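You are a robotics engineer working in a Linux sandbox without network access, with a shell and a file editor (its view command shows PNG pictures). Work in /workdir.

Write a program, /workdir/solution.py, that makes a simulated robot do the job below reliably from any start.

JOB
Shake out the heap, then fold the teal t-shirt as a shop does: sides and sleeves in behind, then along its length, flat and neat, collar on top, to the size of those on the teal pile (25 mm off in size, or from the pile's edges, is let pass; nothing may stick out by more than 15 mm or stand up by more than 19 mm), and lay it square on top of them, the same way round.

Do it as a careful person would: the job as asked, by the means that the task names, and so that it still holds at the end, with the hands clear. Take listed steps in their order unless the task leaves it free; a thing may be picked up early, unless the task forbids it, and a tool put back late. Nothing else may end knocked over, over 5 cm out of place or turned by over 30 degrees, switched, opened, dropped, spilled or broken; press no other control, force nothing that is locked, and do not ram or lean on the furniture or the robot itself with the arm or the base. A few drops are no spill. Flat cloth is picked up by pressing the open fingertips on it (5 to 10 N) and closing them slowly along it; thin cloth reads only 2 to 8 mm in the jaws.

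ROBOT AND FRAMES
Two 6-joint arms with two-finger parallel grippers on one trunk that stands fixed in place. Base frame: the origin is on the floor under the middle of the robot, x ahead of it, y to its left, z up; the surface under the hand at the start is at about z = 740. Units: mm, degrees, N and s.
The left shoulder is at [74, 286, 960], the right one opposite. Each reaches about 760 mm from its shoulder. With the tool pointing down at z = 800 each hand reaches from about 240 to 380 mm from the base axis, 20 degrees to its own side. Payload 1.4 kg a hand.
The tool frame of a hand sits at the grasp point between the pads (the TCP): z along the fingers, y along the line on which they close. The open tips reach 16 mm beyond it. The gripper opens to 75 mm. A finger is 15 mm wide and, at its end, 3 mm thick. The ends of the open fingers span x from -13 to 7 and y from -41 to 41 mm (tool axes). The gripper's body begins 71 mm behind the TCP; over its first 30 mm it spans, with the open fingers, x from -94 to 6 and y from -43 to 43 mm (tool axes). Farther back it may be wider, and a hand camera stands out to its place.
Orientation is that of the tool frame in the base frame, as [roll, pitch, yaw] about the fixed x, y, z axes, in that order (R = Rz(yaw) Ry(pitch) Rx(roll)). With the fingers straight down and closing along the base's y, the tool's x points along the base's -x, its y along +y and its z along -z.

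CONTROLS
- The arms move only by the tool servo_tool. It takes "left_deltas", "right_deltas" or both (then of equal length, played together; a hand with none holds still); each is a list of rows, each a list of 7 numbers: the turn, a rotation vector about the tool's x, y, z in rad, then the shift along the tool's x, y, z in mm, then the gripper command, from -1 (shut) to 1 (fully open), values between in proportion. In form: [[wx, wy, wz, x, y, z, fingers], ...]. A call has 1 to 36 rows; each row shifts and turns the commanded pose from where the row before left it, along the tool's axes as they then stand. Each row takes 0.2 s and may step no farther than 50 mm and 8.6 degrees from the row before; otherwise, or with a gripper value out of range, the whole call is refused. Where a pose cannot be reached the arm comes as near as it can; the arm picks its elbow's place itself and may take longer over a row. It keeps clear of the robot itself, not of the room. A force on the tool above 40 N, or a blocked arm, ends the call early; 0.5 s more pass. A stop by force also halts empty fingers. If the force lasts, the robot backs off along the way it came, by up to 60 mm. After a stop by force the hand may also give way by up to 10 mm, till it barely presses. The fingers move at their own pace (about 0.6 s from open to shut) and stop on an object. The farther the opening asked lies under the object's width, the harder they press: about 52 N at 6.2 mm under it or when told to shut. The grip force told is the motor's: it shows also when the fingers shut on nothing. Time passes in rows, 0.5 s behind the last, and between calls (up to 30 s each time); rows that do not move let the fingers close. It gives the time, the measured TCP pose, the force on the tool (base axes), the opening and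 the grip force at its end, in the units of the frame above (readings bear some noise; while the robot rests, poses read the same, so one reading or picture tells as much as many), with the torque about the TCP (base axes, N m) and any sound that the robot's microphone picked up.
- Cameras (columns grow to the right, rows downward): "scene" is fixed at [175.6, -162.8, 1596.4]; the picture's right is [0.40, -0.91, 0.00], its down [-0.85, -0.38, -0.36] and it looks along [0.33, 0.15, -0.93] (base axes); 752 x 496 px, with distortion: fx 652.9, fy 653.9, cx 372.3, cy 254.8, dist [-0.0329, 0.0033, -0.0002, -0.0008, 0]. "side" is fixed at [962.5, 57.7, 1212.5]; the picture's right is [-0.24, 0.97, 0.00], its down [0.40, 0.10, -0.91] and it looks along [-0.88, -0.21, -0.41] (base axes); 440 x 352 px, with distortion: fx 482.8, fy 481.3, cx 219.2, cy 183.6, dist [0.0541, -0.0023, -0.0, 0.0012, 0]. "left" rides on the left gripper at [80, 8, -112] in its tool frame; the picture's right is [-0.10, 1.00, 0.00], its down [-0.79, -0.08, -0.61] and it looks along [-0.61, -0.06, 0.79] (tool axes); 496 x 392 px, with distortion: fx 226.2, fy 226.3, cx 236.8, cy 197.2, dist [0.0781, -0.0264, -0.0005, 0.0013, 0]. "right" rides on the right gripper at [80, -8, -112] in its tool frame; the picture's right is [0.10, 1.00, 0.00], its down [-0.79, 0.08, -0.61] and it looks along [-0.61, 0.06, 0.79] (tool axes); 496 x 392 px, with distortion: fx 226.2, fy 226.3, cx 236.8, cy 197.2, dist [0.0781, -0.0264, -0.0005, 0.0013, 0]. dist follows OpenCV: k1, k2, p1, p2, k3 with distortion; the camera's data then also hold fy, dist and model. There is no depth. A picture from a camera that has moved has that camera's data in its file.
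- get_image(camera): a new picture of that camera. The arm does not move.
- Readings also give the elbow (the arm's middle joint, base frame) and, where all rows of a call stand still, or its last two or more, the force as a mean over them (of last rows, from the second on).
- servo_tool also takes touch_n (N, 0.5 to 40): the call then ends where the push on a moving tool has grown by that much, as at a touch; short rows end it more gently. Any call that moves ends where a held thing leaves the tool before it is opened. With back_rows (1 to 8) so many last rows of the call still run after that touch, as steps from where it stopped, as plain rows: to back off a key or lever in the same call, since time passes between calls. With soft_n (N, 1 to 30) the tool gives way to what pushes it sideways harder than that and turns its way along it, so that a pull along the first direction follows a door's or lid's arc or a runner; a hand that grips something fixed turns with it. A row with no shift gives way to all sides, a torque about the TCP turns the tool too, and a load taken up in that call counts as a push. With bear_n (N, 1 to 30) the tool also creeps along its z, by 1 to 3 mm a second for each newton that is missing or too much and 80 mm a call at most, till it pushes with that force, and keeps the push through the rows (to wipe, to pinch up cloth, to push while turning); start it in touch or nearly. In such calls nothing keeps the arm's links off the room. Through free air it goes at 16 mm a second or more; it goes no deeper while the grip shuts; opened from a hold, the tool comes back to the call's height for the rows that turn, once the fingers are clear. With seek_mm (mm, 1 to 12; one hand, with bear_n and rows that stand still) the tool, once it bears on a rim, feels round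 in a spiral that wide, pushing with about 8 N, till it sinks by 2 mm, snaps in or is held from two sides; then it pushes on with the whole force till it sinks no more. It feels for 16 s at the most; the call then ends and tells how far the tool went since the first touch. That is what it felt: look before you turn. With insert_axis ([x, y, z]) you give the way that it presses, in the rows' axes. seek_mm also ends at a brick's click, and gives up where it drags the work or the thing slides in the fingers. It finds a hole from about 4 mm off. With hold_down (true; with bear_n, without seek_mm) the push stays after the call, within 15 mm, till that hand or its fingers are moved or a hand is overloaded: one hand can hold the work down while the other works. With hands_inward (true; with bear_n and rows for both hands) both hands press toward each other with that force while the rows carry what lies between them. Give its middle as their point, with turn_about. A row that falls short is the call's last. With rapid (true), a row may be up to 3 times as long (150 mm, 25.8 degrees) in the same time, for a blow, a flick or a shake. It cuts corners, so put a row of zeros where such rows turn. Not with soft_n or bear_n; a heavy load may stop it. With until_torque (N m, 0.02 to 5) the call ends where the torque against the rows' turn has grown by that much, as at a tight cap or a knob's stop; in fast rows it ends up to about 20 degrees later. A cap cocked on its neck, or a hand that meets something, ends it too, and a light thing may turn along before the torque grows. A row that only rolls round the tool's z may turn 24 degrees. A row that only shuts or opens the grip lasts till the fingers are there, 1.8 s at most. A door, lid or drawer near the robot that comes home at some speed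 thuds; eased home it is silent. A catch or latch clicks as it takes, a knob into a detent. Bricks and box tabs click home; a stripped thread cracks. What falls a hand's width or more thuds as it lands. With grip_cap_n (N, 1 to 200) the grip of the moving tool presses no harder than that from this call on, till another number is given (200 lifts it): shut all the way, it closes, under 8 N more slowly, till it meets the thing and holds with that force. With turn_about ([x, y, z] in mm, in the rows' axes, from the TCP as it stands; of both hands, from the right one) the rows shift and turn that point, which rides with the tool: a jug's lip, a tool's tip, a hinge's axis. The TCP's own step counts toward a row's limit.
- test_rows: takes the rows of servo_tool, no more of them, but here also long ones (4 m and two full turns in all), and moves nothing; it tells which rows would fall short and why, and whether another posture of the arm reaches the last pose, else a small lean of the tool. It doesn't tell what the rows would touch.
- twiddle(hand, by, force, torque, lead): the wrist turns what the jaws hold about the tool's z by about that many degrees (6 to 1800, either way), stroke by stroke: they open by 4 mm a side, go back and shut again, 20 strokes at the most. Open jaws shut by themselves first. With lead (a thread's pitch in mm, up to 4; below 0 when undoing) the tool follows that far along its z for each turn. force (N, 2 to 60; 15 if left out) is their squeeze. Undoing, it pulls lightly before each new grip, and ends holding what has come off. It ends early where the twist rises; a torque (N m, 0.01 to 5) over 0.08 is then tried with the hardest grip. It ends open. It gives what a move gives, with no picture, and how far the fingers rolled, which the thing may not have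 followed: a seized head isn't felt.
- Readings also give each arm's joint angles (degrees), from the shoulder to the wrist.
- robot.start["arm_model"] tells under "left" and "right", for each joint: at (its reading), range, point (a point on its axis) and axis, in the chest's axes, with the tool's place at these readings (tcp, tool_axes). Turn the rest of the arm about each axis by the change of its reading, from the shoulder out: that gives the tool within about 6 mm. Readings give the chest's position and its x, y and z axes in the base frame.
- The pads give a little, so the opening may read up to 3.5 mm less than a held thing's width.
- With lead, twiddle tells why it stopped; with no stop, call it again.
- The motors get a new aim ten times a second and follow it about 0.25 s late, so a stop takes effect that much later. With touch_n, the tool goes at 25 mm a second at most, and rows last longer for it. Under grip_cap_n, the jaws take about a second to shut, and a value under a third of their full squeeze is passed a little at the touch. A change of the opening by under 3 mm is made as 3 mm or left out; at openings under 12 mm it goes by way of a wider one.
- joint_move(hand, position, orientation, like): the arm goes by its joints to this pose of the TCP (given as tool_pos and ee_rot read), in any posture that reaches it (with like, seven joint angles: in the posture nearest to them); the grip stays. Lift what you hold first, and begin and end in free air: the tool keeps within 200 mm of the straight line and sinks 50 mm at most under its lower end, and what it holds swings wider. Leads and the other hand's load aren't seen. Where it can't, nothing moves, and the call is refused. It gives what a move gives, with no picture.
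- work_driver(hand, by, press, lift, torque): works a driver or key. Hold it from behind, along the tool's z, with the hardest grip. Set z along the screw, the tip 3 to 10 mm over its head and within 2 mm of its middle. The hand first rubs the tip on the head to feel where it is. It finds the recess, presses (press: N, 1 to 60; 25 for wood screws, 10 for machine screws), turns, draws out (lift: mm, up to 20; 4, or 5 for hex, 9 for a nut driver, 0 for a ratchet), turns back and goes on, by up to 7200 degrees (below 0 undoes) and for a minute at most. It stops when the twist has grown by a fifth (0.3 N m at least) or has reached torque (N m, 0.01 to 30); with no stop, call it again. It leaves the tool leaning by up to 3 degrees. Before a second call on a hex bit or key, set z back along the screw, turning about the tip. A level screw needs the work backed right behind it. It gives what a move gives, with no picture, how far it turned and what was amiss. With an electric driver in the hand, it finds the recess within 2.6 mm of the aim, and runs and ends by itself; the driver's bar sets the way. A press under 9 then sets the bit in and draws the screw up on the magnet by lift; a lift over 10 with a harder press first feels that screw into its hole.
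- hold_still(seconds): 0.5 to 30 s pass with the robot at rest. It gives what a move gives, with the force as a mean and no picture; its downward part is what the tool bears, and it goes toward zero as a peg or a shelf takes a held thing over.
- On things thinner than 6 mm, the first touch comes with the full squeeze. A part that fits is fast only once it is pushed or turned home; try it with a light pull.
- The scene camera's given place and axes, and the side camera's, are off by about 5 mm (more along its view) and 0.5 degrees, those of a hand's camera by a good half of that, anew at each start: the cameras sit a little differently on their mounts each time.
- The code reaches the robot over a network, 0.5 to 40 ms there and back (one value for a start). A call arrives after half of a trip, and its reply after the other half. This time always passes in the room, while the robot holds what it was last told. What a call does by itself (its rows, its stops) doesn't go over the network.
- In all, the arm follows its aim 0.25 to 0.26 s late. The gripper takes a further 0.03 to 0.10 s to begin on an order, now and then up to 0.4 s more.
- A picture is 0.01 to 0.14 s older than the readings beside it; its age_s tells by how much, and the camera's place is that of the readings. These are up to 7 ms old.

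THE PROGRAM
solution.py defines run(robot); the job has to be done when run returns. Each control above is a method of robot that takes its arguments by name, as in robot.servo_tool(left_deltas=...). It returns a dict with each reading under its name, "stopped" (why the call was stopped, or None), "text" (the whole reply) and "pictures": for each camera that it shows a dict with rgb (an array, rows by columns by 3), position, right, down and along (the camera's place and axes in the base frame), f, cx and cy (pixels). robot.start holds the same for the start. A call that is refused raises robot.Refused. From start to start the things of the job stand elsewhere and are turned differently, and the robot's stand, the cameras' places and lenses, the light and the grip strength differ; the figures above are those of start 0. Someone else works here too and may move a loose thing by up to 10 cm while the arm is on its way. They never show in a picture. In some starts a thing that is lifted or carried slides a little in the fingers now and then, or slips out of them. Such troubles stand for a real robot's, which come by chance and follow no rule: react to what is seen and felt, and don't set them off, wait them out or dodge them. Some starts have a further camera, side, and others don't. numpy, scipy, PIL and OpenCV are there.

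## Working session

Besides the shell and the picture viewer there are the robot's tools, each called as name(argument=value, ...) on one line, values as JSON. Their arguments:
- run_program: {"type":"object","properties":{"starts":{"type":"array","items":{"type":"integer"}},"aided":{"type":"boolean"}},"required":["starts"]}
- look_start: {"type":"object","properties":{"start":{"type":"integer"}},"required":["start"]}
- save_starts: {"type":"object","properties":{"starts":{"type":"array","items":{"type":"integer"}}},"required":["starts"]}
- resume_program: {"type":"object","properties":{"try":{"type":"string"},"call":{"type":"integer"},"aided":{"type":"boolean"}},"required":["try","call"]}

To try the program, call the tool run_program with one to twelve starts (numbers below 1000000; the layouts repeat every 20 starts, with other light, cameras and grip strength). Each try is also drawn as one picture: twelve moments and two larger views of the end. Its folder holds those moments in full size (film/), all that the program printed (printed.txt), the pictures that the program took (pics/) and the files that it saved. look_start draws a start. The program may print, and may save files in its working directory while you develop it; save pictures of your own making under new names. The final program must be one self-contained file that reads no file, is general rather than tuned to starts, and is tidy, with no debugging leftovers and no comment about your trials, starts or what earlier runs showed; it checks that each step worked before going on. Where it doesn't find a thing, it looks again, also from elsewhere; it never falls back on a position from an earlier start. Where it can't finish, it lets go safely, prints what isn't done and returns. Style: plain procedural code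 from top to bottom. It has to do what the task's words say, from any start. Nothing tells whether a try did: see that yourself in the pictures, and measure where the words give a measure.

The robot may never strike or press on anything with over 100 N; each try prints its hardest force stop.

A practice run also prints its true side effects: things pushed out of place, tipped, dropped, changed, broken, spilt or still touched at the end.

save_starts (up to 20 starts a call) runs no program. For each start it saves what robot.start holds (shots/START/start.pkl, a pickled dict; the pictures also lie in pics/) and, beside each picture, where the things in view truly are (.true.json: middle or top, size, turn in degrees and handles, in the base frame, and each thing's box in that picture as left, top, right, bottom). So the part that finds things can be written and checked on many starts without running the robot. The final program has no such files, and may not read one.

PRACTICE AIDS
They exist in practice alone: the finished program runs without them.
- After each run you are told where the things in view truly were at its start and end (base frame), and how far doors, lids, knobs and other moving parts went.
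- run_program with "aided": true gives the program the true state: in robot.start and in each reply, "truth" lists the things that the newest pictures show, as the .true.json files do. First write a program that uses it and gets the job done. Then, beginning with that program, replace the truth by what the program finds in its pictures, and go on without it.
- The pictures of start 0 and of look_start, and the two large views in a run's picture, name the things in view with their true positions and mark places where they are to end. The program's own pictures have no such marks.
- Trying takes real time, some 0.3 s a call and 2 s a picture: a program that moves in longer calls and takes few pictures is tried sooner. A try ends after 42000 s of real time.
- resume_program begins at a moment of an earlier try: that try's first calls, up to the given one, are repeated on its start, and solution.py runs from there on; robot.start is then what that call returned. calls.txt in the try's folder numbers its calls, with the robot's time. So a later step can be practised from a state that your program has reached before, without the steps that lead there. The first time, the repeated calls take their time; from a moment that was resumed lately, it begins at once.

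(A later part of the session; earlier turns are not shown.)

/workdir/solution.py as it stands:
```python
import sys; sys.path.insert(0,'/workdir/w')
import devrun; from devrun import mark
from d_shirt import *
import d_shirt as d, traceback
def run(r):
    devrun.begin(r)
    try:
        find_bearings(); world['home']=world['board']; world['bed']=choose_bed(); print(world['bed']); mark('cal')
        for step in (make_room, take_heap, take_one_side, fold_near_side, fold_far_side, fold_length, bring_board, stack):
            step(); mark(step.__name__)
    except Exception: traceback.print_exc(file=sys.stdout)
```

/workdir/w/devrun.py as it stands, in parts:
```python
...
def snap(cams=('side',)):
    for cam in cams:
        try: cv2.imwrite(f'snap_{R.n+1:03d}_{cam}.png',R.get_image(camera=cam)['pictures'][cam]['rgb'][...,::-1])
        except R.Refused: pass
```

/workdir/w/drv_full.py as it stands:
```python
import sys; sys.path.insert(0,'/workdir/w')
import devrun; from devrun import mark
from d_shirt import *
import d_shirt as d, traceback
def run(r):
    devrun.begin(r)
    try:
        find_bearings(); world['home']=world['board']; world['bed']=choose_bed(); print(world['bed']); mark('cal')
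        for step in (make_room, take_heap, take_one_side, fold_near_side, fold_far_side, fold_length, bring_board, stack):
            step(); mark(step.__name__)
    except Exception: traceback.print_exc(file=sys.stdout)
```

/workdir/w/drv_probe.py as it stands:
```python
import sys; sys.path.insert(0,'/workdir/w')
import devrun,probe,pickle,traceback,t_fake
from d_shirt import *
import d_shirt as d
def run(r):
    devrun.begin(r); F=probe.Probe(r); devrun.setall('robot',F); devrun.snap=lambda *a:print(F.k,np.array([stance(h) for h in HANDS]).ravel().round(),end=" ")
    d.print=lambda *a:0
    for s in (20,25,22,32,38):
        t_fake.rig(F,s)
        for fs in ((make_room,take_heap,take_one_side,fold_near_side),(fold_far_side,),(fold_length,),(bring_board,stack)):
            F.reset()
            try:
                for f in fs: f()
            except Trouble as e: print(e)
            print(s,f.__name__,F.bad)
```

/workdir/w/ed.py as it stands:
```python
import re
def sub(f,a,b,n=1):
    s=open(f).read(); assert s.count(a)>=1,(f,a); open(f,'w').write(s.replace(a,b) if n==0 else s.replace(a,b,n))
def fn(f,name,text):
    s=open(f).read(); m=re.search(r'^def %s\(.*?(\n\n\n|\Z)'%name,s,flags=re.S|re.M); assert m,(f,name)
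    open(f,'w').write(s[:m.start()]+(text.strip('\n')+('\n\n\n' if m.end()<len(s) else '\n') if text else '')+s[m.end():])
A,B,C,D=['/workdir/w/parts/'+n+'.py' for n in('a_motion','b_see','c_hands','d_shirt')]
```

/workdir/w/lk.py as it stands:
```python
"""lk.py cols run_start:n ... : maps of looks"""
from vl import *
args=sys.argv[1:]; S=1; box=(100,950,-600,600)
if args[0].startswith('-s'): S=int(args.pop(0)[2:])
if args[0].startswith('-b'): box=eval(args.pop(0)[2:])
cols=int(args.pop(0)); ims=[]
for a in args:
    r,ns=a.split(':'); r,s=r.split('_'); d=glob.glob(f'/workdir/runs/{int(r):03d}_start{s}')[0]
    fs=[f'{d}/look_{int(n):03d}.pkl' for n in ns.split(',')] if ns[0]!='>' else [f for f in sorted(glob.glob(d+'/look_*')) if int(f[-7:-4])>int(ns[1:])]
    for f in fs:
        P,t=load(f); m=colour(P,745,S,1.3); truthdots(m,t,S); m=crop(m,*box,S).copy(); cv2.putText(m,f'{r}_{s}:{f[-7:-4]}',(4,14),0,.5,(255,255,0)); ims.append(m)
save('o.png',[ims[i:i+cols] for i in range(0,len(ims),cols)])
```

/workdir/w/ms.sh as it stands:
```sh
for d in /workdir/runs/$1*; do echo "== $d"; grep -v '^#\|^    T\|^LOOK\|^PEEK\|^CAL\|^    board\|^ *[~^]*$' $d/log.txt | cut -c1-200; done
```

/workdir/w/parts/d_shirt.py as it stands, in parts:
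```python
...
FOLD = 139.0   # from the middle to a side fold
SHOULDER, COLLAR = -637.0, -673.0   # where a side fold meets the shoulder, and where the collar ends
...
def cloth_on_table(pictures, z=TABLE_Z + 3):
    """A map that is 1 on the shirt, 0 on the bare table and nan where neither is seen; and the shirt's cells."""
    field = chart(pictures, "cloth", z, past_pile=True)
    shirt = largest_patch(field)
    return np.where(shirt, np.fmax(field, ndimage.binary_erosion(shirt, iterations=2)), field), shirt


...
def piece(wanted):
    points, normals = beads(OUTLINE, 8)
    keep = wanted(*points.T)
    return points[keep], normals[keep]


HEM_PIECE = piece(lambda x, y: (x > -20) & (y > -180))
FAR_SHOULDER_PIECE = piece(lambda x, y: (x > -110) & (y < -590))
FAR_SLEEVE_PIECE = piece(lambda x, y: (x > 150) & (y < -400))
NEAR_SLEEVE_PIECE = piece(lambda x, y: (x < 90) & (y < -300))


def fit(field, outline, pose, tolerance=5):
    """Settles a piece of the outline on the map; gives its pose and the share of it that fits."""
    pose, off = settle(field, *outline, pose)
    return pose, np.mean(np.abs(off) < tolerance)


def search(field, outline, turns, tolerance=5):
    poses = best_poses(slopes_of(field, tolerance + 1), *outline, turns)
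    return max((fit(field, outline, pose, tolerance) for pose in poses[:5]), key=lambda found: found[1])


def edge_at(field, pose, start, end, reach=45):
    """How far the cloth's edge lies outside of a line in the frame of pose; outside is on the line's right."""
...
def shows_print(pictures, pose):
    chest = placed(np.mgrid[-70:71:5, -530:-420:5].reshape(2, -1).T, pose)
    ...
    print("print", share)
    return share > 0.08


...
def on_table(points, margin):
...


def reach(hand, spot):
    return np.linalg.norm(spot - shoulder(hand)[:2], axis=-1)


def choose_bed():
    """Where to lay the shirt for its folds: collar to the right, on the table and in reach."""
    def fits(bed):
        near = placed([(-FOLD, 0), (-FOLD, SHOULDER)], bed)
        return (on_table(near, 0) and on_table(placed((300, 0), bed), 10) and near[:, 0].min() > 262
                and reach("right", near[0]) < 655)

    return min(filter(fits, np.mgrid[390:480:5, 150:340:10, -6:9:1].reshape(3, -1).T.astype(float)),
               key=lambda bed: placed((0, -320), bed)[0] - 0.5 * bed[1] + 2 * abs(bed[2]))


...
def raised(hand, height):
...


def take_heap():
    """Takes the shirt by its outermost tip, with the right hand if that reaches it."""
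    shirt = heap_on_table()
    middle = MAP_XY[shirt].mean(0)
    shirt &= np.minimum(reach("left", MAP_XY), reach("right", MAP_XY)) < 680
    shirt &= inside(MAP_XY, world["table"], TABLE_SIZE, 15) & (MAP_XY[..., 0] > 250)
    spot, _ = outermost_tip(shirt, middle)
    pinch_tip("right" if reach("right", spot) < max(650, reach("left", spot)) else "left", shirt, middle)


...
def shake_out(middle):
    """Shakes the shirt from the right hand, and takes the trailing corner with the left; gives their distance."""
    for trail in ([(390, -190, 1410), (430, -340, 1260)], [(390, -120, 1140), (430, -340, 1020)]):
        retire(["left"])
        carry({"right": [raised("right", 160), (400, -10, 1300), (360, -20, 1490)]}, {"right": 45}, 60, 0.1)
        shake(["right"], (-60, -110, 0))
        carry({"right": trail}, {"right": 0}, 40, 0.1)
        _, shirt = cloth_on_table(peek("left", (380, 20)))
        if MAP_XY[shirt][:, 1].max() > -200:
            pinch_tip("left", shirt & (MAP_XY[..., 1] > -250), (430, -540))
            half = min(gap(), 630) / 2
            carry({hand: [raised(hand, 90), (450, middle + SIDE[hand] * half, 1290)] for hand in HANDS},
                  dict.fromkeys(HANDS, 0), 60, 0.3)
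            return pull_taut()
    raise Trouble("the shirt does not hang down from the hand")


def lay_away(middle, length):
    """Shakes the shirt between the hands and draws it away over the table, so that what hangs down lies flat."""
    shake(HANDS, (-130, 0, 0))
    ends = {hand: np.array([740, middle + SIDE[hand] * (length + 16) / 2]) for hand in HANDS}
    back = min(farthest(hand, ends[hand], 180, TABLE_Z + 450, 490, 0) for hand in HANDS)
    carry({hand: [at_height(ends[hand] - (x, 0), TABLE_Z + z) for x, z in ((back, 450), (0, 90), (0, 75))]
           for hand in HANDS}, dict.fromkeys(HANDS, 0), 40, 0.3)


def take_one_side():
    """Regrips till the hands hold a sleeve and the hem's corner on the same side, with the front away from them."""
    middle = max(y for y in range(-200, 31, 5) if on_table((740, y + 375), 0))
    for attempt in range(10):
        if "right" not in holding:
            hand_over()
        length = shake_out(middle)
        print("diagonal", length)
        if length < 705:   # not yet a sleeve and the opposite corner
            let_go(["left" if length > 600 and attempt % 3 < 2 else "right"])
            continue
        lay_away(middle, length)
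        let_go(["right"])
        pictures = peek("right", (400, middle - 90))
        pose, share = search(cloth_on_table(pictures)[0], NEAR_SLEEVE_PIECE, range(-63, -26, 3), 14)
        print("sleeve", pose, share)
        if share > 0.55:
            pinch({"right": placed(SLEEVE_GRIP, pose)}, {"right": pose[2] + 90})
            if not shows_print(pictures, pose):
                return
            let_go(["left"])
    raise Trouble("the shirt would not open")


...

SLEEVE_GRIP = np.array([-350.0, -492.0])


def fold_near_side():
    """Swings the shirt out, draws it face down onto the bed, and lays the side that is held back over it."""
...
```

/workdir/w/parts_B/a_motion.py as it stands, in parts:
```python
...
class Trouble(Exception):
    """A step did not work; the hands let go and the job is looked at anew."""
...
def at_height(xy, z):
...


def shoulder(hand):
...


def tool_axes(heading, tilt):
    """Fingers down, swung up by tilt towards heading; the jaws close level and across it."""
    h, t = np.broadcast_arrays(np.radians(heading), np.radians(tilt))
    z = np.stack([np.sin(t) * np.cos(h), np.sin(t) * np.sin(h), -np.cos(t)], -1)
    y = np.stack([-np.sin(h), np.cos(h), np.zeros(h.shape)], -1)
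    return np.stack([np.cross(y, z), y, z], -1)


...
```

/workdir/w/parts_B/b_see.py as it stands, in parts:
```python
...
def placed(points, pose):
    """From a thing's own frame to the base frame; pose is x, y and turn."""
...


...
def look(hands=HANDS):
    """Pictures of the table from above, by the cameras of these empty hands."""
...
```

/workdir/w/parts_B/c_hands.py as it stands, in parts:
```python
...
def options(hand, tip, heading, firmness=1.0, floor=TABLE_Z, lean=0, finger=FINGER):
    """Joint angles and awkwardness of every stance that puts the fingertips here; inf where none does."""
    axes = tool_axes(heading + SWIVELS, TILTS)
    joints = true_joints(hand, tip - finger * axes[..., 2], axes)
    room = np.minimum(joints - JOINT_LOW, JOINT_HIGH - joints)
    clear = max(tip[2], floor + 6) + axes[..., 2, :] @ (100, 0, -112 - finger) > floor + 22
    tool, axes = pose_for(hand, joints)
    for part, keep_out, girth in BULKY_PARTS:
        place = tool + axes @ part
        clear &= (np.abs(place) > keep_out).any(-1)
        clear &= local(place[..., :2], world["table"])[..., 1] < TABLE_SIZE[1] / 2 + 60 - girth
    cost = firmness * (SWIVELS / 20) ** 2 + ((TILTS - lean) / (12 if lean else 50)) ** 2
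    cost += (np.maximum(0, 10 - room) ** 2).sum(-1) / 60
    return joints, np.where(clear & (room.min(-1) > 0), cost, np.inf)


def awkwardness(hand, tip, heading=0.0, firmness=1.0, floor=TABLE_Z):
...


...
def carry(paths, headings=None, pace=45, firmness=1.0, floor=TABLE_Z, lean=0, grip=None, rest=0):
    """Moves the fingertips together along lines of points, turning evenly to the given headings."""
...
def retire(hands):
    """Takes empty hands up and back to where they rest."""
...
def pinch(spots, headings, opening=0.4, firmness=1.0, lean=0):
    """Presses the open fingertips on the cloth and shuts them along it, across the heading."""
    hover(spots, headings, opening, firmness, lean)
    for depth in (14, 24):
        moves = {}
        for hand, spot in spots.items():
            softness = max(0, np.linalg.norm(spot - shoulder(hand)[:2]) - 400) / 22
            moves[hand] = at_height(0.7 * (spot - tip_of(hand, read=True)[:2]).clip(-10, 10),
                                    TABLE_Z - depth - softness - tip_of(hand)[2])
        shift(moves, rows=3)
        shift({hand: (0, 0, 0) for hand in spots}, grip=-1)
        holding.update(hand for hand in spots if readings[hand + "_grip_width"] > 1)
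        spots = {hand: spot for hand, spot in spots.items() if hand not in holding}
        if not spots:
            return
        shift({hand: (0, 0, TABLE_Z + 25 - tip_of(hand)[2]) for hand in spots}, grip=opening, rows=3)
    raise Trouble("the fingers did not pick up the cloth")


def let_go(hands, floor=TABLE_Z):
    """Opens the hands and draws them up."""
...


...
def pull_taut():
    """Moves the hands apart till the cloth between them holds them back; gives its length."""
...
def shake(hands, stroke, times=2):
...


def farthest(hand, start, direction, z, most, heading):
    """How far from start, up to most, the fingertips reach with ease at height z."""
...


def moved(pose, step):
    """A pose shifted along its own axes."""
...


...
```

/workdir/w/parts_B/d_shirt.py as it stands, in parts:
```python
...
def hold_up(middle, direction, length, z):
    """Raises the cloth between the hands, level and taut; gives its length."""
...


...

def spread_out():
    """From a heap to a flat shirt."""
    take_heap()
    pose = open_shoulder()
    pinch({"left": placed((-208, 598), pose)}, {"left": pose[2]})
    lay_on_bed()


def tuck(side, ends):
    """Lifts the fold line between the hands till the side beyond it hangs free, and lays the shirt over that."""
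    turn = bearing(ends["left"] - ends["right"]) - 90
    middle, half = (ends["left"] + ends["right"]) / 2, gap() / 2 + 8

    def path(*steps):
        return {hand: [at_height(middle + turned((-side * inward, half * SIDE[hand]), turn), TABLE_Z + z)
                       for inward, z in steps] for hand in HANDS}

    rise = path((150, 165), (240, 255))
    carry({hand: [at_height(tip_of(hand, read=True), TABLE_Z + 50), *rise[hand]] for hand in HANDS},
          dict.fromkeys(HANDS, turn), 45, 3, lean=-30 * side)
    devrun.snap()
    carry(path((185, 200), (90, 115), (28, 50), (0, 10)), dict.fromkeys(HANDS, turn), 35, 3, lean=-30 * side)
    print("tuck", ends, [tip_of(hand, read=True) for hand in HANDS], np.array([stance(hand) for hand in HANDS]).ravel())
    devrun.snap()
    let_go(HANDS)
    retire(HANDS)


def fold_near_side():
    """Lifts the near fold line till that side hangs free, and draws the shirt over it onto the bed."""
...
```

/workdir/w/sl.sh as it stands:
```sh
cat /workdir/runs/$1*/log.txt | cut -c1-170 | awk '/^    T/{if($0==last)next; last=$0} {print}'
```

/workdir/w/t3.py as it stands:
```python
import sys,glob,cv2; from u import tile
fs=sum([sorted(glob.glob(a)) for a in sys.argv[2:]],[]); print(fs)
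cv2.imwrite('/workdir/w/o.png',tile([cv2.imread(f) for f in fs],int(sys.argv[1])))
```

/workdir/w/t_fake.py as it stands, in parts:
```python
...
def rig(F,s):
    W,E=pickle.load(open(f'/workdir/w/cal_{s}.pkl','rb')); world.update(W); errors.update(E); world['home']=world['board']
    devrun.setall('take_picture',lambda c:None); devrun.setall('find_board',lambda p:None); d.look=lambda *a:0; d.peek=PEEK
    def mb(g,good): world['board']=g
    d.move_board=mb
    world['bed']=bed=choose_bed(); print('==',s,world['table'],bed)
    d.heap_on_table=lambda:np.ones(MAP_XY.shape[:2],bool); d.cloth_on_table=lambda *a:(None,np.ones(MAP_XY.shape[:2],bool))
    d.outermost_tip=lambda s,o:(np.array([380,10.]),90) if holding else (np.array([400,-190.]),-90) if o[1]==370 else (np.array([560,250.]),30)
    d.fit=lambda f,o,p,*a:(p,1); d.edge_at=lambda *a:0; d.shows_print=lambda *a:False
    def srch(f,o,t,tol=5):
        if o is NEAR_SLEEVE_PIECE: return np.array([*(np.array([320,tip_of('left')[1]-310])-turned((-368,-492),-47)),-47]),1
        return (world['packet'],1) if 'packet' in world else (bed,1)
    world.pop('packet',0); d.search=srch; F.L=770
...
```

run_program(starts=[25,32], aided=true)

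```text
start 25: the program ran to its end; ended at 130 s after 95 calls; force stops 0; side effects: shirt board was pushed out of place; picture: runs/036_start25/film.png
truly, at the start (base frame, mm): teal t-shirt middle [487.0, -131.0, 784.0], its own corners (two of the hem, then the upper outer ends) [[493.0, -37.0, 744.0], [504.0, -144.0, 742.0], [375.0, -33.0, 752.0], [557.0, -72.0, 741.0]], the middle of its top edge [440.0, -235.0, 745.0], 12% lying open
truly, at the end (base frame, mm): teal t-shirt middle [440.0, 4.0, 749.0], its own corners (two of the hem, then the upper outer ends) [[340.0, 287.0, 752.0], [574.0, 336.0, 702.0], [434.0, -97.0, 741.0], [457.0, -210.0, 759.0]], the middle of its top edge [489.0, -262.0, 742.0], 55% lying open; smoked cupboard door middle [-28.0, 478.0, 1228.0], turned to 0.0 degrees (shut 0.0, open 110.0)
truly, parts that move: smoked cupboard door turns from 0 (shut) to 110 (open) degrees: 0 at the start, 0 to 0 on the way, 0 at the end

start 32: the program ran to its end; ended at 138 s after 96 calls; force stops 0; side effects: shirt board was pushed out of place; picture: runs/036_start32/film.png
truly, at the start (base frame, mm): teal t-shirt middle [468.0, 49.0, 784.0], its own corners (two of the hem, then the upper outer ends) [[500.0, -40.0, 744.0], [448.0, 55.0, 742.0], [610.0, 3.0, 752.0], [428.0, -33.0, 741.0]], the middle of its top edge [472.0, 163.0, 745.0], 12% lying open
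truly, at the end (base frame, mm): teal t-shirt middle [459.0, 35.0, 753.0], its own corners (two of the hem, then the upper outer ends) [[283.0, 317.0, 749.0], [595.0, 284.0, 769.0], [406.0, -88.0, 741.0], [446.0, -194.0, 757.0]], the middle of its top edge [539.0, -160.0, 742.0], 46% lying open
```

```bash
cd /workdir; sh w/ms.sh 036; python3 w/lk.py 4 '36_25:>40' '36_32:>40'
```

```text
== /workdir/runs/036_start25
[405. 270.   0.]
MARK cal 22 00:40:52
room [ 330.2 -608.9    0. ] 542.0260483471332
MARK make_room 34 00:41:19
MARK take_heap 46 00:42:00
diagonal 706.1917441625186
sleeve [899.7 145.2 -45.6] 0.9405940594059405
print 0.0
MARK take_one_side 76 00:48:22
fling 270.0 370.0
turning at [array([-136.5,   -9. ]), array([-142.6, -495.3])] [819.2726645805946, 967.9124616659861]
MARK fold_near_side 88 00:51:00
inspect [369.2 224.9   3.4] 0.4074074074074074 [387.6 381.9   9. ] 0.7346938775510204 [387.6 381.9   9. ] 0.0
Traceback (most recent call last):
  File "solution.py", line 10, in run
    step(); mark(step.__name__)
  File "/workdir/w/parts/d_shirt.py", line 256, in fold_far_side
    raise Trouble("the shirt does not lie flat and face down")
a_motion.Trouble: the shirt does not lie flat and face down
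== /workdir/runs/036_start32
[405. 320.   1.]
MARK cal 22 00:40:53
room [ 564.8 -562.     1. ] 660.7216751266673
MARK make_room 34 00:41:23
MARK take_heap 46 00:42:06
diagonal 785.773703537779
sleeve [971.7 267.6 -48.2] 0.9702970297029703
print 0.0
MARK take_one_side 77 00:48:36
fling 250.0 370.0
turning at [array([-138.1,   -6.3]), array([-143.1, -495.4])] [816.218867712086, 966.8068138503404]
MARK fold_near_side 89 00:51:06
inspect [402.7 304.2   7.3] 0.8333333333333334 [237.2 416.   15.2] 0.5510204081632653 [463.2 500.5  -2.7] 0.02127659574468085
Traceback (most recent call last):
  File "solution.py", line 10, in run
    step(); mark(step.__name__)
  File "/workdir/w/parts/d_shirt.py", line 256, in fold_far_side
    raise Trouble("the shirt does not lie flat and face down")
a_motion.Trouble: the shirt does not lie flat and face down
```

View /workdir/w/o.png

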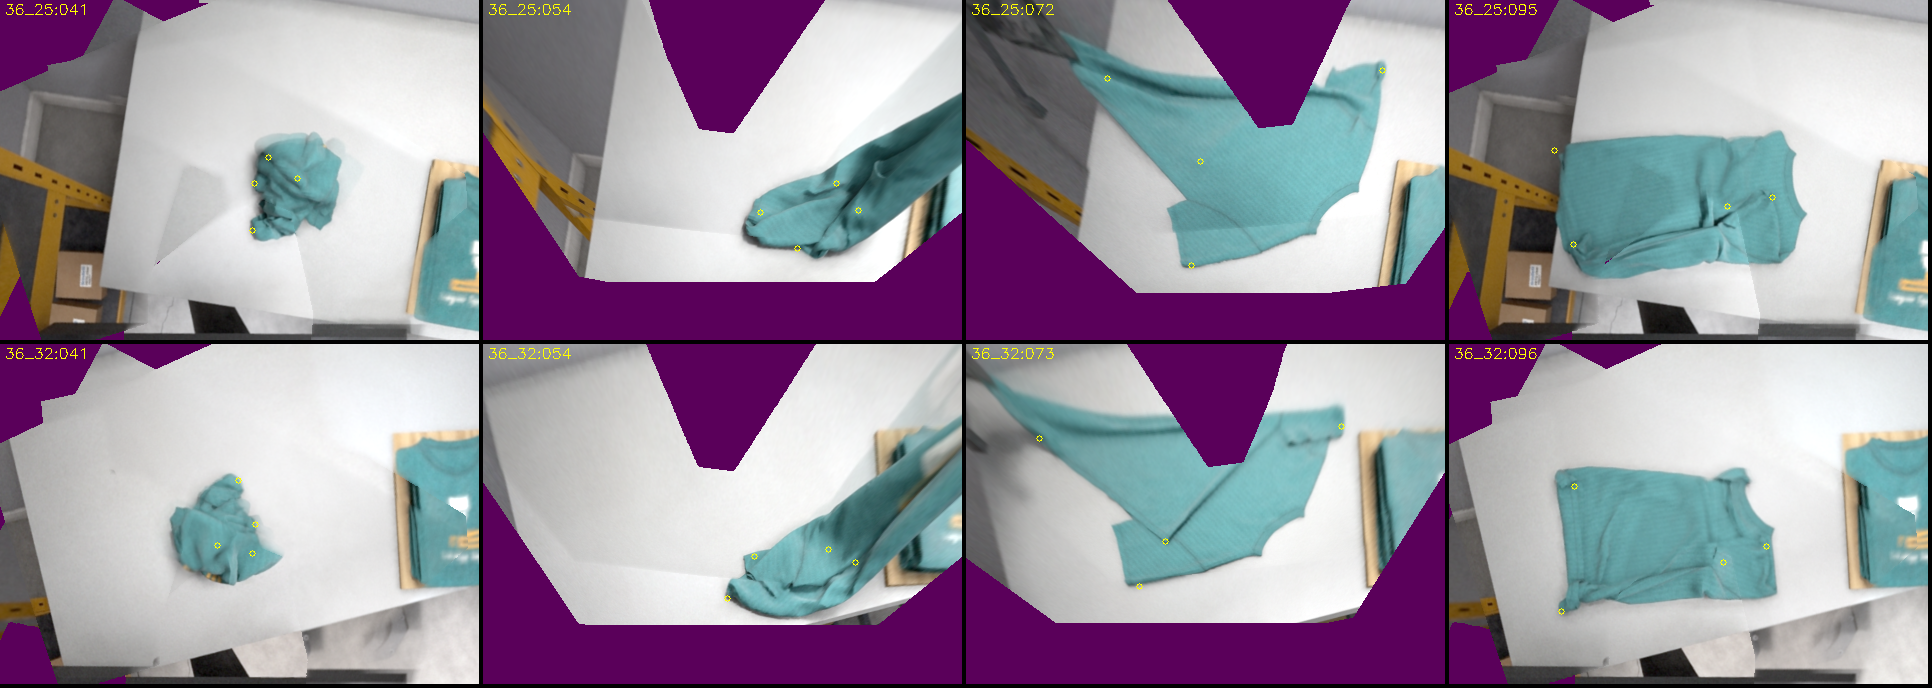

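```bash
cd /workdir; python3 w/t3.py 4 runs/036_start25/snap* runs/036_start32/snap*; sh w/sl.sh 036_start32 | sed -n '/take_one_side/,/fold_near/p'
```

```text
['runs/036_start25/snap_079_side.png', 'runs/036_start25/snap_081_side.png', 'runs/036_start25/snap_083_side.png', 'runs/036_start25/snap_085_side.png', 'runs/036_start32/snap_080_side.png', 'runs/036_start32/snap_082_side.png', 'runs/036_start32/snap_084_side.png', 'runs/036_start32/snap_086_side.png']
MARK take_one_side 77 00:48:36
    T [[715, 415, 809], [453, 119, 746], [738, -338, 750], [350, 197, 748]] neck [481, -159, 742] open 0.59 top 830.0
    board [542.0, -550.0, 744.0] 3.0 [ 538.9 -551.8    2.8]
#78 32r 114.3s 15R  |l 426,314,1336 e1,-5,-2 F2,-2,3 w4.2 |r 459,-181,1427 e-1,5,-3 F2,2,1 w2.0
    T [[431, 312, 1304], [516, 219, 925], [409, -57, 744], [421, -168, 1404]] neck [490, -188, 1052] open 0.11 top 1445.0
#79 22r 117.1s 8R  |l 429,312,1334 e3,-7,-4 F1,-0,-1 w4.2 |r 466,-184,1420 e6,2,-10 F-3,1,-4 w2.0
    T [[433, 311, 1303], [594, 231, 939], [425, -86, 741], [433, -174, 1394]] neck [569, -168, 1053] open 0.17 top 1437.0
fling 250.0 370.0
#81 15r 119.1s 6R  |l 748,314,1089 e-1,-6,-1 F4,-0,0 w4.2 |r 789,-161,1157 e4,10,-22 F-2,0,-1 w2.0
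    T [[758, 314, 1054], [870, 246, 742], [540, -90, 745], [777, -147, 1135]] neck [828, -136, 777] open 0.22 top 1175.0
#83 31r 123.0s 16R  |l 261,314,835 e1,-4,1 F2,-1,-1 w4.2 |r 271,-187,974 e1,2,2 F-0,0,-1 w2.0
    T [[247, 311, 819], [594, 283, 769], [407, -88, 743], [258, -203, 940]] neck [537, -158, 742] open 0.53 top 971.0
turning at [array([-138.1,   -6.3]), array([-143.1, -495.4])] [816.218867712086, 966.8068138503404]
#85 22r 125.5s 9  |l 320,315,779 e-3,-3,2 F-2,0,1 w4.2 |r 453,-178,778 e-4,4,3 F-4,0,0 w2.0
    T [[305, 314, 768], [595, 284, 769], [407, -88, 741], [440, -204, 767]] neck [539, -160, 742] open 0.46 top 800.0
#87 9r 126.5s 1  |l 321,317,779 e-2,-1,2 F1,-0,-0 w30.2 |r 457,-178,778 e-1,4,3 F-2,-0,1 w29.9
#88 12r 128.0s 5  |l 323,317,953 e-1,-1,-4 F0,1,-1 w30.2 |r 453,-181,945 e-2,2,-7 F-1,-0,-2 w29.9
#89 2r 130.0s 7R  |l 334,262,1111 e-0,1,-0 F-2,2,-2 w30.2 |r 339,-299,1111 e2,1,0 F-1,-0,-2 w29.9
MARK fold_near_side 89 00:51:06
```

View /workdir/w/o.png

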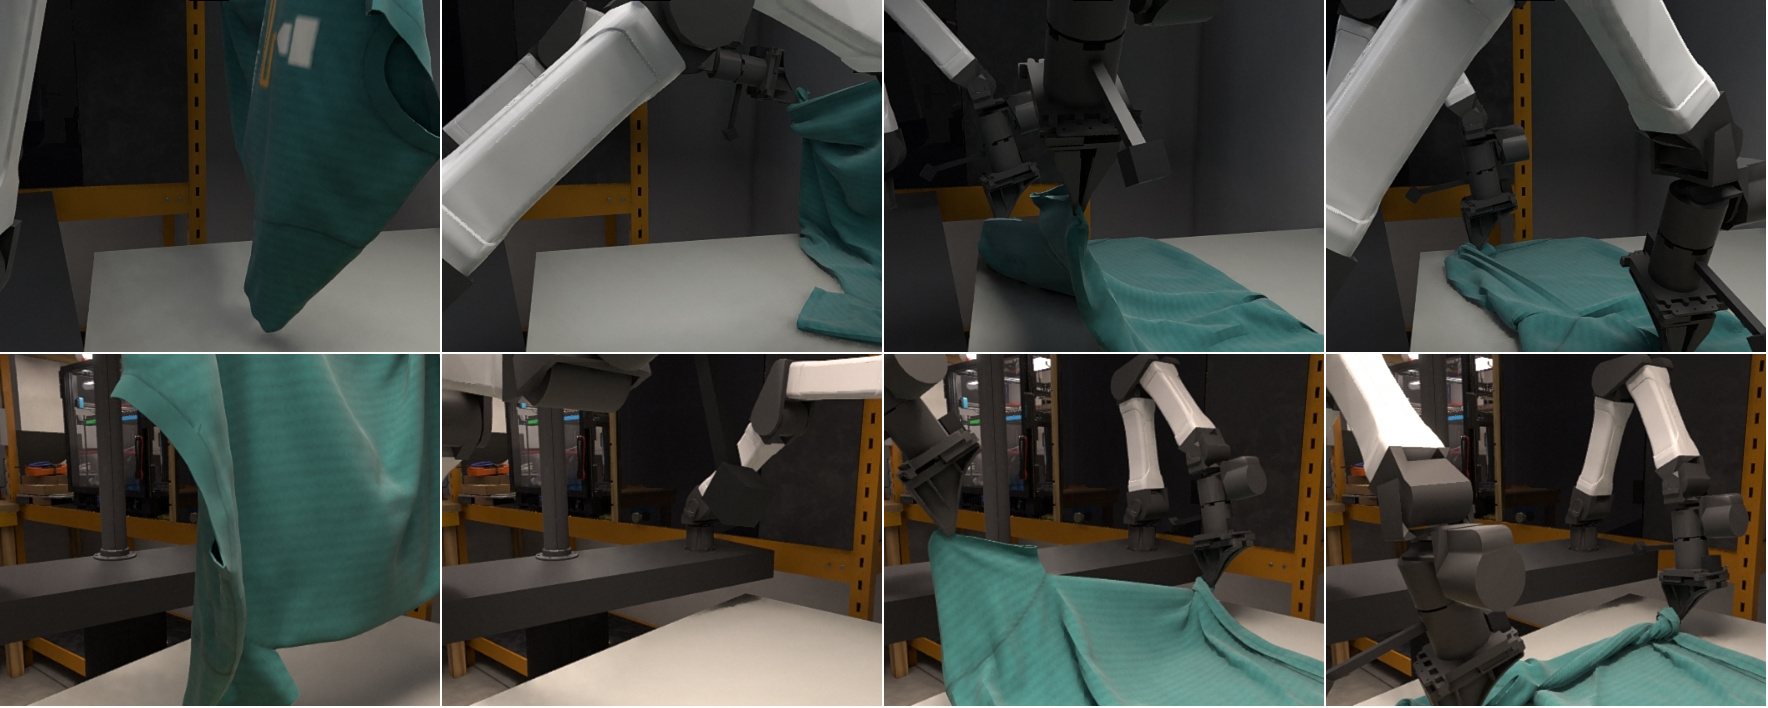

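```bash
cd /workdir; python3 w/lk.py -s3 -b150,700,-350,420 2 36_25:95 36_32:96
```

```text
(no output)
```

View /workdir/w/o.png

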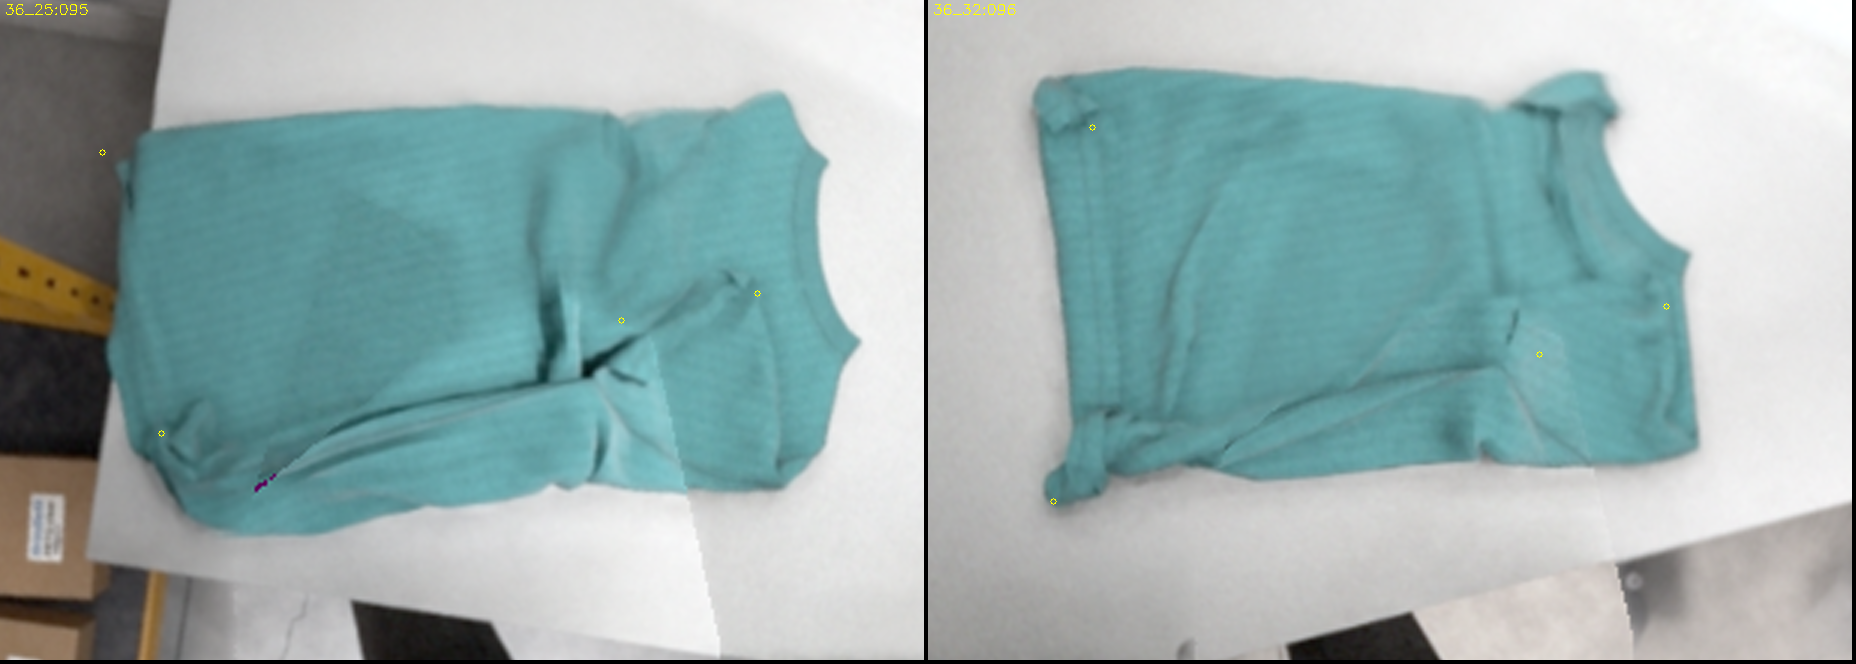

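```bash
cd /workdir; cp -r w/parts w/parts_C; python3 - <<'E'
import sys; sys.path.insert(0,'w')
from ed import *
sub(D,'''HEM_PIECE = piece(lambda x, y: (x > -20) & (y > -180))
FAR_SHOULDER_PIECE = piece(lambda x, y: (x > -110) & (y < -590))
FAR_SLEEVE_PIECE = piece(lambda x, y: (x > 150) & (y < -400))
NEAR_SLEEVE_PIECE = piece(lambda x, y: (x < 90) & (y < -300))
''','''# Pieces of the outline on the side that is nearer to the robot.
HEM_PIECE = piece(lambda x, y: (x < 20) & (y > -220))
SHOULDER_PIECE = piece(lambda x, y: (x < 85) & (y < -590))
SLEEVE_PIECE = piece(lambda x, y: (x < -220) & (y < -385))
TOP_PIECE = piece(lambda x, y: (x < 90) & (y < -300))
''')
fn(D,'choose_bed','''def choose_bed():
    """Where the shirt is to lie once its sides are folded: collar to the right, on the table and in reach."""
    return np.array([480.0, max(y for y in range(100, 301, 5) if y == 100 or on_table((790, y), 0)), 0.0])
''')
sub(D,'''            half = min(gap(), 630) / 2
            carry({hand: [raised(hand, 90), (450, middle + SIDE[hand] * half, 1290)] for hand in HANDS},
                  dict.fromkeys(HANDS, 0), 60, 0.3)
            return pull_taut()
''','''            return hold_up(middle, min(gap(), 630), 550)
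''')
sub(D,'''def take_heap():''','''def hold_up(middle, length, height):
    """Raises the cloth between the hands, level and taut; gives its length."""
    carry({hand: [raised(hand, 90), (450, middle + SIDE[hand] * length / 2, TABLE_Z + height)] for hand in HANDS},
          dict.fromkeys(HANDS, 0), 60, 0.3)
    return pull_taut()


def take_heap():''')
fn(D,'lay_away','''def lay_away(middle, length, hanging, far, height):
    """Shakes the shirt between the hands and draws it away over the table, so that what hangs down lies flat."""
    shake(HANDS, (-130, 0, 0))
    ends = {hand: np.array([far, middle + SIDE[hand] * (length + 16) / 2]) for hand in HANDS}
    back = min(farthest(hand, ends[hand], 180, TABLE_Z + hanging, far - 220, 0) for hand in HANDS)
    print("lay from", far - back, "length", length)
    carry({hand: [at_height(ends[hand] - (back, 0), TABLE_Z + hanging)] for hand in HANDS}, dict.fromkeys(HANDS, 0), 40, 0.3)
    devrun.snap()
    carry({hand: [at_height(ends[hand], TABLE_Z + z) for z in (height + 15, height)] for hand in HANDS},
          dict.fromkeys(HANDS, 0), 40, 0.3)
    devrun.snap()
''')
sub(D,"if length < 705:","if length < 735:")
sub(D,"lay_away(middle, length)\n","lay_away(middle, length, 450, 740, 75)\n")
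sub(D,"NEAR_SLEEVE_PIECE, range","TOP_PIECE, range")
sub(D,'''pinch({"right": placed(SLEEVE_GRIP, pose)}, {"right": pose[2] + 90})''','''pinch({"right": placed((-208, -598), pose)}, {"right": pose[2]})''')
sub(D,'''SLEEVE_GRIP = np.array([-350.0, -492.0])


''','')
fn(D,'fold_near_side','''def spread_out():
    """Lays the shirt out face up, by a shoulder and a corner of the hem."""
    middle = world["bed"][1] - 305
    lay_away(middle, hold_up(middle, 545, 610), 600, 770, 70)
    let_go(HANDS)
    retire(HANDS)


def inspect(face_up):
    """The map of the cloth, and the shirt's pose as its hem and as its shoulder show it."""
    pictures = look()
    field, _ = cloth_on_table(pictures)
    (hem, hem_share), (top, top_share) = (search(field, outline, range(-21, 22, 3)) for outline in (HEM_PIECE, SHOULDER_PIECE))
    print("inspect", hem, hem_share, top, top_share)
    if min(hem_share, top_share) < 0.5 or shows_print(pictures, top) != face_up:
        raise Trouble("the shirt does not lie flat and the right way up")
    return field, hem, top


def fold_first_side():
    """Lifts the shirt by the near fold line, so that this side drops behind it, and lays it over onto its face."""
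    _, hem, top = inspect(True)
    pinch({"left": placed((-FOLD - 8, -14), hem), "right": placed((-FOLD - 8, SHOULDER + 18), top)},
          {"left": hem[2] + 90, "right": top[2] - 90}, 0.2)
    middle = world["bed"][1] + SHOULDER / 2
    lay_away(middle, hold_up(middle, 590, 545), 530, 770, 40)
    let_go(HANDS)
    retire(HANDS)
''')
fn(D,'fold_far_side','''def fold_second_side():
    """Draws the shirt nearer by its sleeve and its hem's corner, and turns that side over like a page."""
    field, hem, top = inspect(False)
    sleeve, share = fit(field, SLEEVE_PIECE, top)
    wide = [edge_at(field, frame, (FOLD, y - 60), (FOLD, y + 60), 60) for frame, y in ((hem, -100), (top, -500))]
    print("sleeve", sleeve, share, "first fold too wide by", wide)
    if share < 0.5:
        raise Trouble("the sleeve does not lie flat")
    pinch({"left": placed((-222, -14), hem), "right": placed((-352, -492), sleeve)},
          {"left": hem[2] - 90, "right": sleeve[2] + 90}, 0.1)
    bed, lanes = world["bed"], {"left": -10, "right": -496}

    def path(*steps):
        return {hand: [at_height(placed((step[k][0] - FOLD, lanes[hand]), bed), TABLE_Z + step[k][1]) for step in steps]
                for k, hand in enumerate(HANDS)}

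    left, right = 72 + wide[0], 205 + wide[1]
    carry({hand: [raised(hand, 25), *way] for hand, way in path(((-10, left), (-25, right + 10))).items()},
          {"left": -90, "right": 90}, 35)
    devrun.snap()
    carry(path(((0.5 * left, 0.75 * left), (0.55 * right, 0.7 * right)), ((left - 5, 18), (right - 10, 20))), pace=35)
    devrun.snap()
    world["strip"] = bed
    let_go(HANDS)
    retire(HANDS)
''')
for f in ('w/t_fake.py','w/drv_probe.py','w/drv_full.py'):
    s=open(f).read().replace('NEAR_SLEEVE_PIECE','TOP_PIECE').replace('fold_near_side','spread_out,fold_first_side').replace('fold_far_side','fold_second_side'); open(f,'w').write(s)
sub('w/t_fake.py',"return (world['packet'],1) if 'packet' in world else (bed,1)","return (world['packet'],1) if 'packet' in world else (moved(bed,(160,0)),1)")
sub('w/t_fake.py',"d.shows_print=lambda *a:False","d.shows_print=lambda *a:sys._getframe(1).f_locals.get('face_up',False)")
sub('w/t_fake.py',"if o is TOP_PIECE: return","if o is TOP_PIECE: F.L=600; return")
E
python3 w/t_fake.py 20 25 32 | grep -v "^ \[\|^strip\|^insp\|^sleeve"; cp w/drv_full.py solution.py
```

```text
== 20 [ 554.4 -423.   -14.6] [480. 235.   0.]
room [ 331.2 -642.5    0. ] 571.8460474143242
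  make_room 0.0 0
  take_heap 0.0 4
diagonal 769.8689090586521
lay from 220.0 length 769.8689090586521
  take_one_side 0.7 56
lay from 220.0 length 600.6890671843122
  spread_out 0.4 17
lay from 220.0 length 602.0019349494088
  fold_first_side 0.4 22
  fold_second_side 0.2 14
  fold_length 0.2 15
board goal [ 419.5 -365.5    0. ] inf inf
  bring_board 0.0 0
  stack 0.0 0
== 25 [ 524.2 -399.2   -9. ] [480. 265.   0.]
room [ 339.2 -611.8    0. ] 549.0483782087247
  make_room 0.0 0
  take_heap 0.0 4
diagonal 770.2026448630065
lay from 220.0 length 770.2026448630065
  take_one_side 0.7 56
lay from 260.0 length 601.4372401469124
  spread_out 0.4 16
lay from 240.0 length 605.177499039398
  fold_first_side 0.4 21
  fold_second_side 0.2 14
  fold_length 0.2 15
board goal [ 433.7 -365.9    0. ] inf inf
  bring_board 0.0 0
  stack 0.0 0
== 32 [ 648.3 -148.8   14.1] [480. 300.   0.]
room [ 569. -582.    0.] 674.7839263322792
  make_room 0.0 0
  take_heap 0.0 4
diagonal 766.7745619792881
lay from 220.0 length 766.7745619792881
  take_one_side 0.7 56
lay from 240.0 length 595.5962906339561Traceback (most recent call last):
  File "/workdir/w/t_fake.py", line 30, in <module>
    t0=time.time(); t=F.t; f(); print(' ',f.__name__,round(time.time()-t0,1),round(F.t-t))
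                           ~^^
  File "/workdir/w/parts/d_shirt.py", line 222, in spread_out
    lay_away(middle, hold_up(middle, 545, 610), 600, 770, 70)
    ~~~~~~~~^^^^^^^^^^^^^^^^^^^^^^^^^^^^^^^^^^^^^^^^^^^^^^^^^
  File "/workdir/w/parts/d_shirt.py", line 186, in lay_away
    carry({hand: [at_height(ends[hand] - (back, 0), TABLE_Z + hanging)] for hand in HANDS}, dict.fromkeys(HANDS, 0), 40, 0.3)
    ~~~~~^^^^^^^^^^^^^^^^^^^^^^^^^^^^^^^^^^^^^^^^^^^^^^^^^^^^^^^^^^^^^^^^^^^^^^^^^^^^^^^^^^^^^^^^^^^^^^^^^^^^^^^^^^^^^^^^^^^^
  File "/workdir/w/parts/c_hands.py", line 80, in carry
    sweep(routes, 140, grip, rest)
    ~~~~~^^^^^^^^^^^^^^^^^^^^^^^^^
  File "/workdir/w/parts/a_motion.py", line 171, in sweep
    play({hand: path + path[-1:] * rest for hand, path in poses.items()}, grip)
    ~~~~^^^^^^^^^^^^^^^^^^^^^^^^^^^^^^^^^^^^^^^^^^^^^^^^^^^^^^^^^^^^^^^^^^^^^^^
  File "/workdir/w/parts/a_motion.py", line 141, in play
    reply = robot.servo_tool(rapid=rapid, **deltas)
  File "/workdir/w/fake.py", line 23, in servo_tool
    q=joints_for(h,*s.p[h][:2]); assert np.linalg.norm(pose_for(h,q)[0]-s.p[h][0])<.5 and (q>JOINT_LOW-4).all() and (q<JOINT_HIGH+4).all(),(h,q)
                                        ^^^^^^^^^^^^^^^^^^^^^^^^^^^^^^^^^^^^^^^^^^^^^^^^^^^^^^^^^^^^^^^^^^^^^^^^^^^^^^^^^^^^^^^^^^^^^^^^^^
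AssertionError: ('left', array([-176.8,  -12.4,   52.4,  218.8,    2. , -178.2]))
```

```bash
cd /workdir; python3 - <<'E'
import sys; sys.path.insert(0,'w')
from ed import *
sub(C,'''    for part, keep_out, girth in BULKY_PARTS:''','''    clear &= reach(hand, (tool - axes @ (44.4, 0, 166.2))[..., :2]) > 80   # the wrist keeps off the turntable's axis
    for part, keep_out, girth in BULKY_PARTS:''')
fn(D,'reach','')
sub(A,'''def tool_axes(''','''def reach(hand, spot):
    return np.linalg.norm(spot - shoulder(hand)[:2], axis=-1)


def tool_axes(''')
sub(C,"np.linalg.norm(spot - shoulder(hand)[:2])","reach(hand, spot)")
E
python3 w/t_fake.py 20 25 32 38 | grep -v "^ \[\|^strip\|^insp\|^sleeve"; cp w/drv_full.py solution.py
```

```text
== 20 [ 554.4 -423.   -14.6] [480. 235.   0.]
room [ 331.2 -642.5    0. ] 571.8460474143242
  make_room 0.0 0
  take_heap 0.0 4
diagonal 769.8689090586521
lay from 240.0 length 769.8689090586521
  take_one_side 0.7 55
lay from 250.0 length 600.6890671843123
  spread_out 0.4 18
lay from 250.0 length 602.0019349494087
  fold_first_side 0.4 22
  fold_second_side 0.2 14
  fold_length 0.3 15
board goal [ 419.5 -365.5    0. ] inf inf
  bring_board 0.0 0
  stack 0.0 0
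== 25 [ 524.2 -399.2   -9. ] [480. 265.   0.]
room [ 339.2 -611.8    0. ] 549.0483782087247
  make_room 0.0 0
  take_heap 0.0 4
diagonal 770.2026448630065
lay from 260.0 length 770.2026448630065
  take_one_side 0.7 56
lay from 290.0 length 601.4372401469124
  spread_out 0.4 16
lay from 280.0 length 605.1774990393978
  fold_first_side 0.5 21
  fold_second_side 0.2 14
  fold_length 0.3 15
board goal [ 433.7 -365.9    0. ] inf inf
  bring_board 0.0 0
  stack 0.0 0
== 32 [ 648.3 -148.8   14.1] [480. 300.   0.]
room [ 569. -582.    0.] 674.7839263322792
  make_room 0.0 0
  take_heap 0.0 4
diagonal 766.7745619792881
lay from 240.0 length 766.7745619792881
  take_one_side 0.7 56
lay from 290.0 length 595.5962906339562
  spread_out 0.4 16
lay from 280.0 length 598.4935204361129
  fold_first_side 0.5 20
  fold_second_side 0.2 14
  fold_length 0.3 15
board goal [ 534.2 -364.2    0. ] inf inf
  bring_board 0.0 0
  stack 0.0 0
== 38 [ 637.7 -214.6   10. ] [480. 300.   0.]
room [ 510.7 -579.9    0. ] 630.5011303253816
  make_room 0.0 0
  take_heap 0.0 4
diagonal 764.0669482779207
lay from 250.0 length 764.0669482779207
  take_one_side 0.8 56
lay from 300.0 length 597.9974934619502
  spread_out 0.4 16
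lay from 290.0 length 598.6080642339339
  fold_first_side 0.4 20
  fold_second_side 0.2 14
  fold_length 0.2 15
board goal [ 460.2 -364.7    0. ] inf inf
  bring_board 0.0 0
  stack 0.0 0
```

```bash
cd /workdir; python3 - <<'E'
import sys; sys.path.insert(0,'w')
from ed import *
fn(D,'lay_away','''def lay_away(middle, length, hanging, far, height):
    """Shakes the shirt between the hands and draws it away over the table, so that what hangs down lies flat."""
    shake(HANDS, (-130, 0, 0))
    lanes = {hand: middle + SIDE[hand] * (length + 16) / 2 for hand in HANDS}

    def end(choices, z):
        x = next((x for x in choices if all(awkwardness(hand, np.array([x, lanes[hand], TABLE_Z + z]), 0, 0.3) < 8
                                            for hand in HANDS)), choices[-1])
        print("lay", x, z, length)
        return {hand: [(x, lanes[hand], TABLE_Z + z)] for hand in HANDS}

    carry(end(range(220, 450, 10), hanging), dict.fromkeys(HANDS, 0), 40, 0.3)
    devrun.snap()
    carry(end(range(far, 700, -5), height), dict.fromkeys(HANDS, 0), 40, 0.3)
    devrun.snap()
''')
sub(D,"600, 770, 70)","585, 820, 100)")
sub(D,"530, 770, 40)","505, 810, 45)")
fn(C,'farthest','')
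E
python3 w/t_fake.py 20 25 32 38 | grep "^lay\|Err\|Trou"; cp w/drv_full.py solution.py
```

```text
lay 240 450 769.8689090586521
lay 740 75 769.8689090586521
lay 250 585 600.6890671843122
lay 820 100 600.6890671843122
lay 250 505 602.0019349494088
lay 770 45 602.0019349494088
lay 260 450 770.2026448630065
lay 740 75 770.2026448630065
lay 290 585 601.4372401469122
lay 820 100 601.4372401469122
lay 280 505 605.177499039398
lay 770 45 605.177499039398
lay 240 450 766.7745619792881
lay 740 75 766.7745619792881
lay 280 585 595.5962906339561
lay 820 100 595.5962906339561
lay 280 505 598.4935204361129
lay 770 45 598.4935204361129
lay 250 450 764.0669482779207
lay 740 75 764.0669482779207
lay 290 585 597.9974934619502
lay 820 100 597.9974934619502
lay 290 505 598.6080642339339
lay 775 45 598.6080642339339
```

run_program(starts=[25,32], aided=true)

```text
start 25: the program ran to its end; ended at 188 s after 138 calls; force stops 0; side effects: shirt board was pushed out of place; picture: runs/037_start25/film.png
truly, at the start (base frame, mm): teal t-shirt middle [487.0, -131.0, 784.0], its own corners (two of the hem, then the upper outer ends) [[493.0, -37.0, 744.0], [504.0, -144.0, 742.0], [375.0, -33.0, 752.0], [557.0, -72.0, 741.0]], the middle of its top edge [440.0, -235.0, 745.0], 12% lying open
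truly, at the end (base frame, mm): teal t-shirt middle [541.0, -75.0, 747.0], its own corners (two of the hem, then the upper outer ends) [[414.0, 258.0, 749.0], [609.0, 287.0, 747.0], [501.0, -254.0, 745.0], [524.0, -231.0, 774.0]], the middle of its top edge [578.0, -372.0, 742.0], 60% lying open; smoked cupboard door middle [-28.0, 478.0, 1228.0], turned to 0.0 degrees (shut 0.0, open 110.0); folded teal t-shirt middle [365.0, -594.0, 777.0], turned -89.0 degrees
truly, parts that move: smoked cupboard door turns from 0 (shut) to 110 (open) degrees: 0 at the start, 0 to 0 on the way, 0 at the end

start 32: the program ran to its end; ended at 133 s after 97 calls; force stops 0; side effects: shirt board was pushed out of place; picture: runs/037_start32/film.png
truly, at the start (base frame, mm): teal t-shirt middle [468.0, 49.0, 784.0], its own corners (two of the hem, then the upper outer ends) [[500.0, -40.0, 744.0], [448.0, 55.0, 742.0], [610.0, 3.0, 752.0], [428.0, -33.0, 741.0]], the middle of its top edge [472.0, 163.0, 745.0], 12% lying open
truly, at the end (base frame, mm): teal t-shirt middle [715.0, -59.0, 750.0], its own corners (two of the hem, then the upper outer ends) [[780.0, 262.0, 754.0], [735.0, 95.0, 742.0], [372.0, -198.0, 742.0], [734.0, -224.0, 749.0]], the middle of its top edge [724.0, -343.0, 742.0], 59% lying open
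truly, parts that move: smoked cupboard door turns from 0 (shut) to 110 (open) degrees: 0 at the start, 0 to 0 on the way, 0 at the end
```

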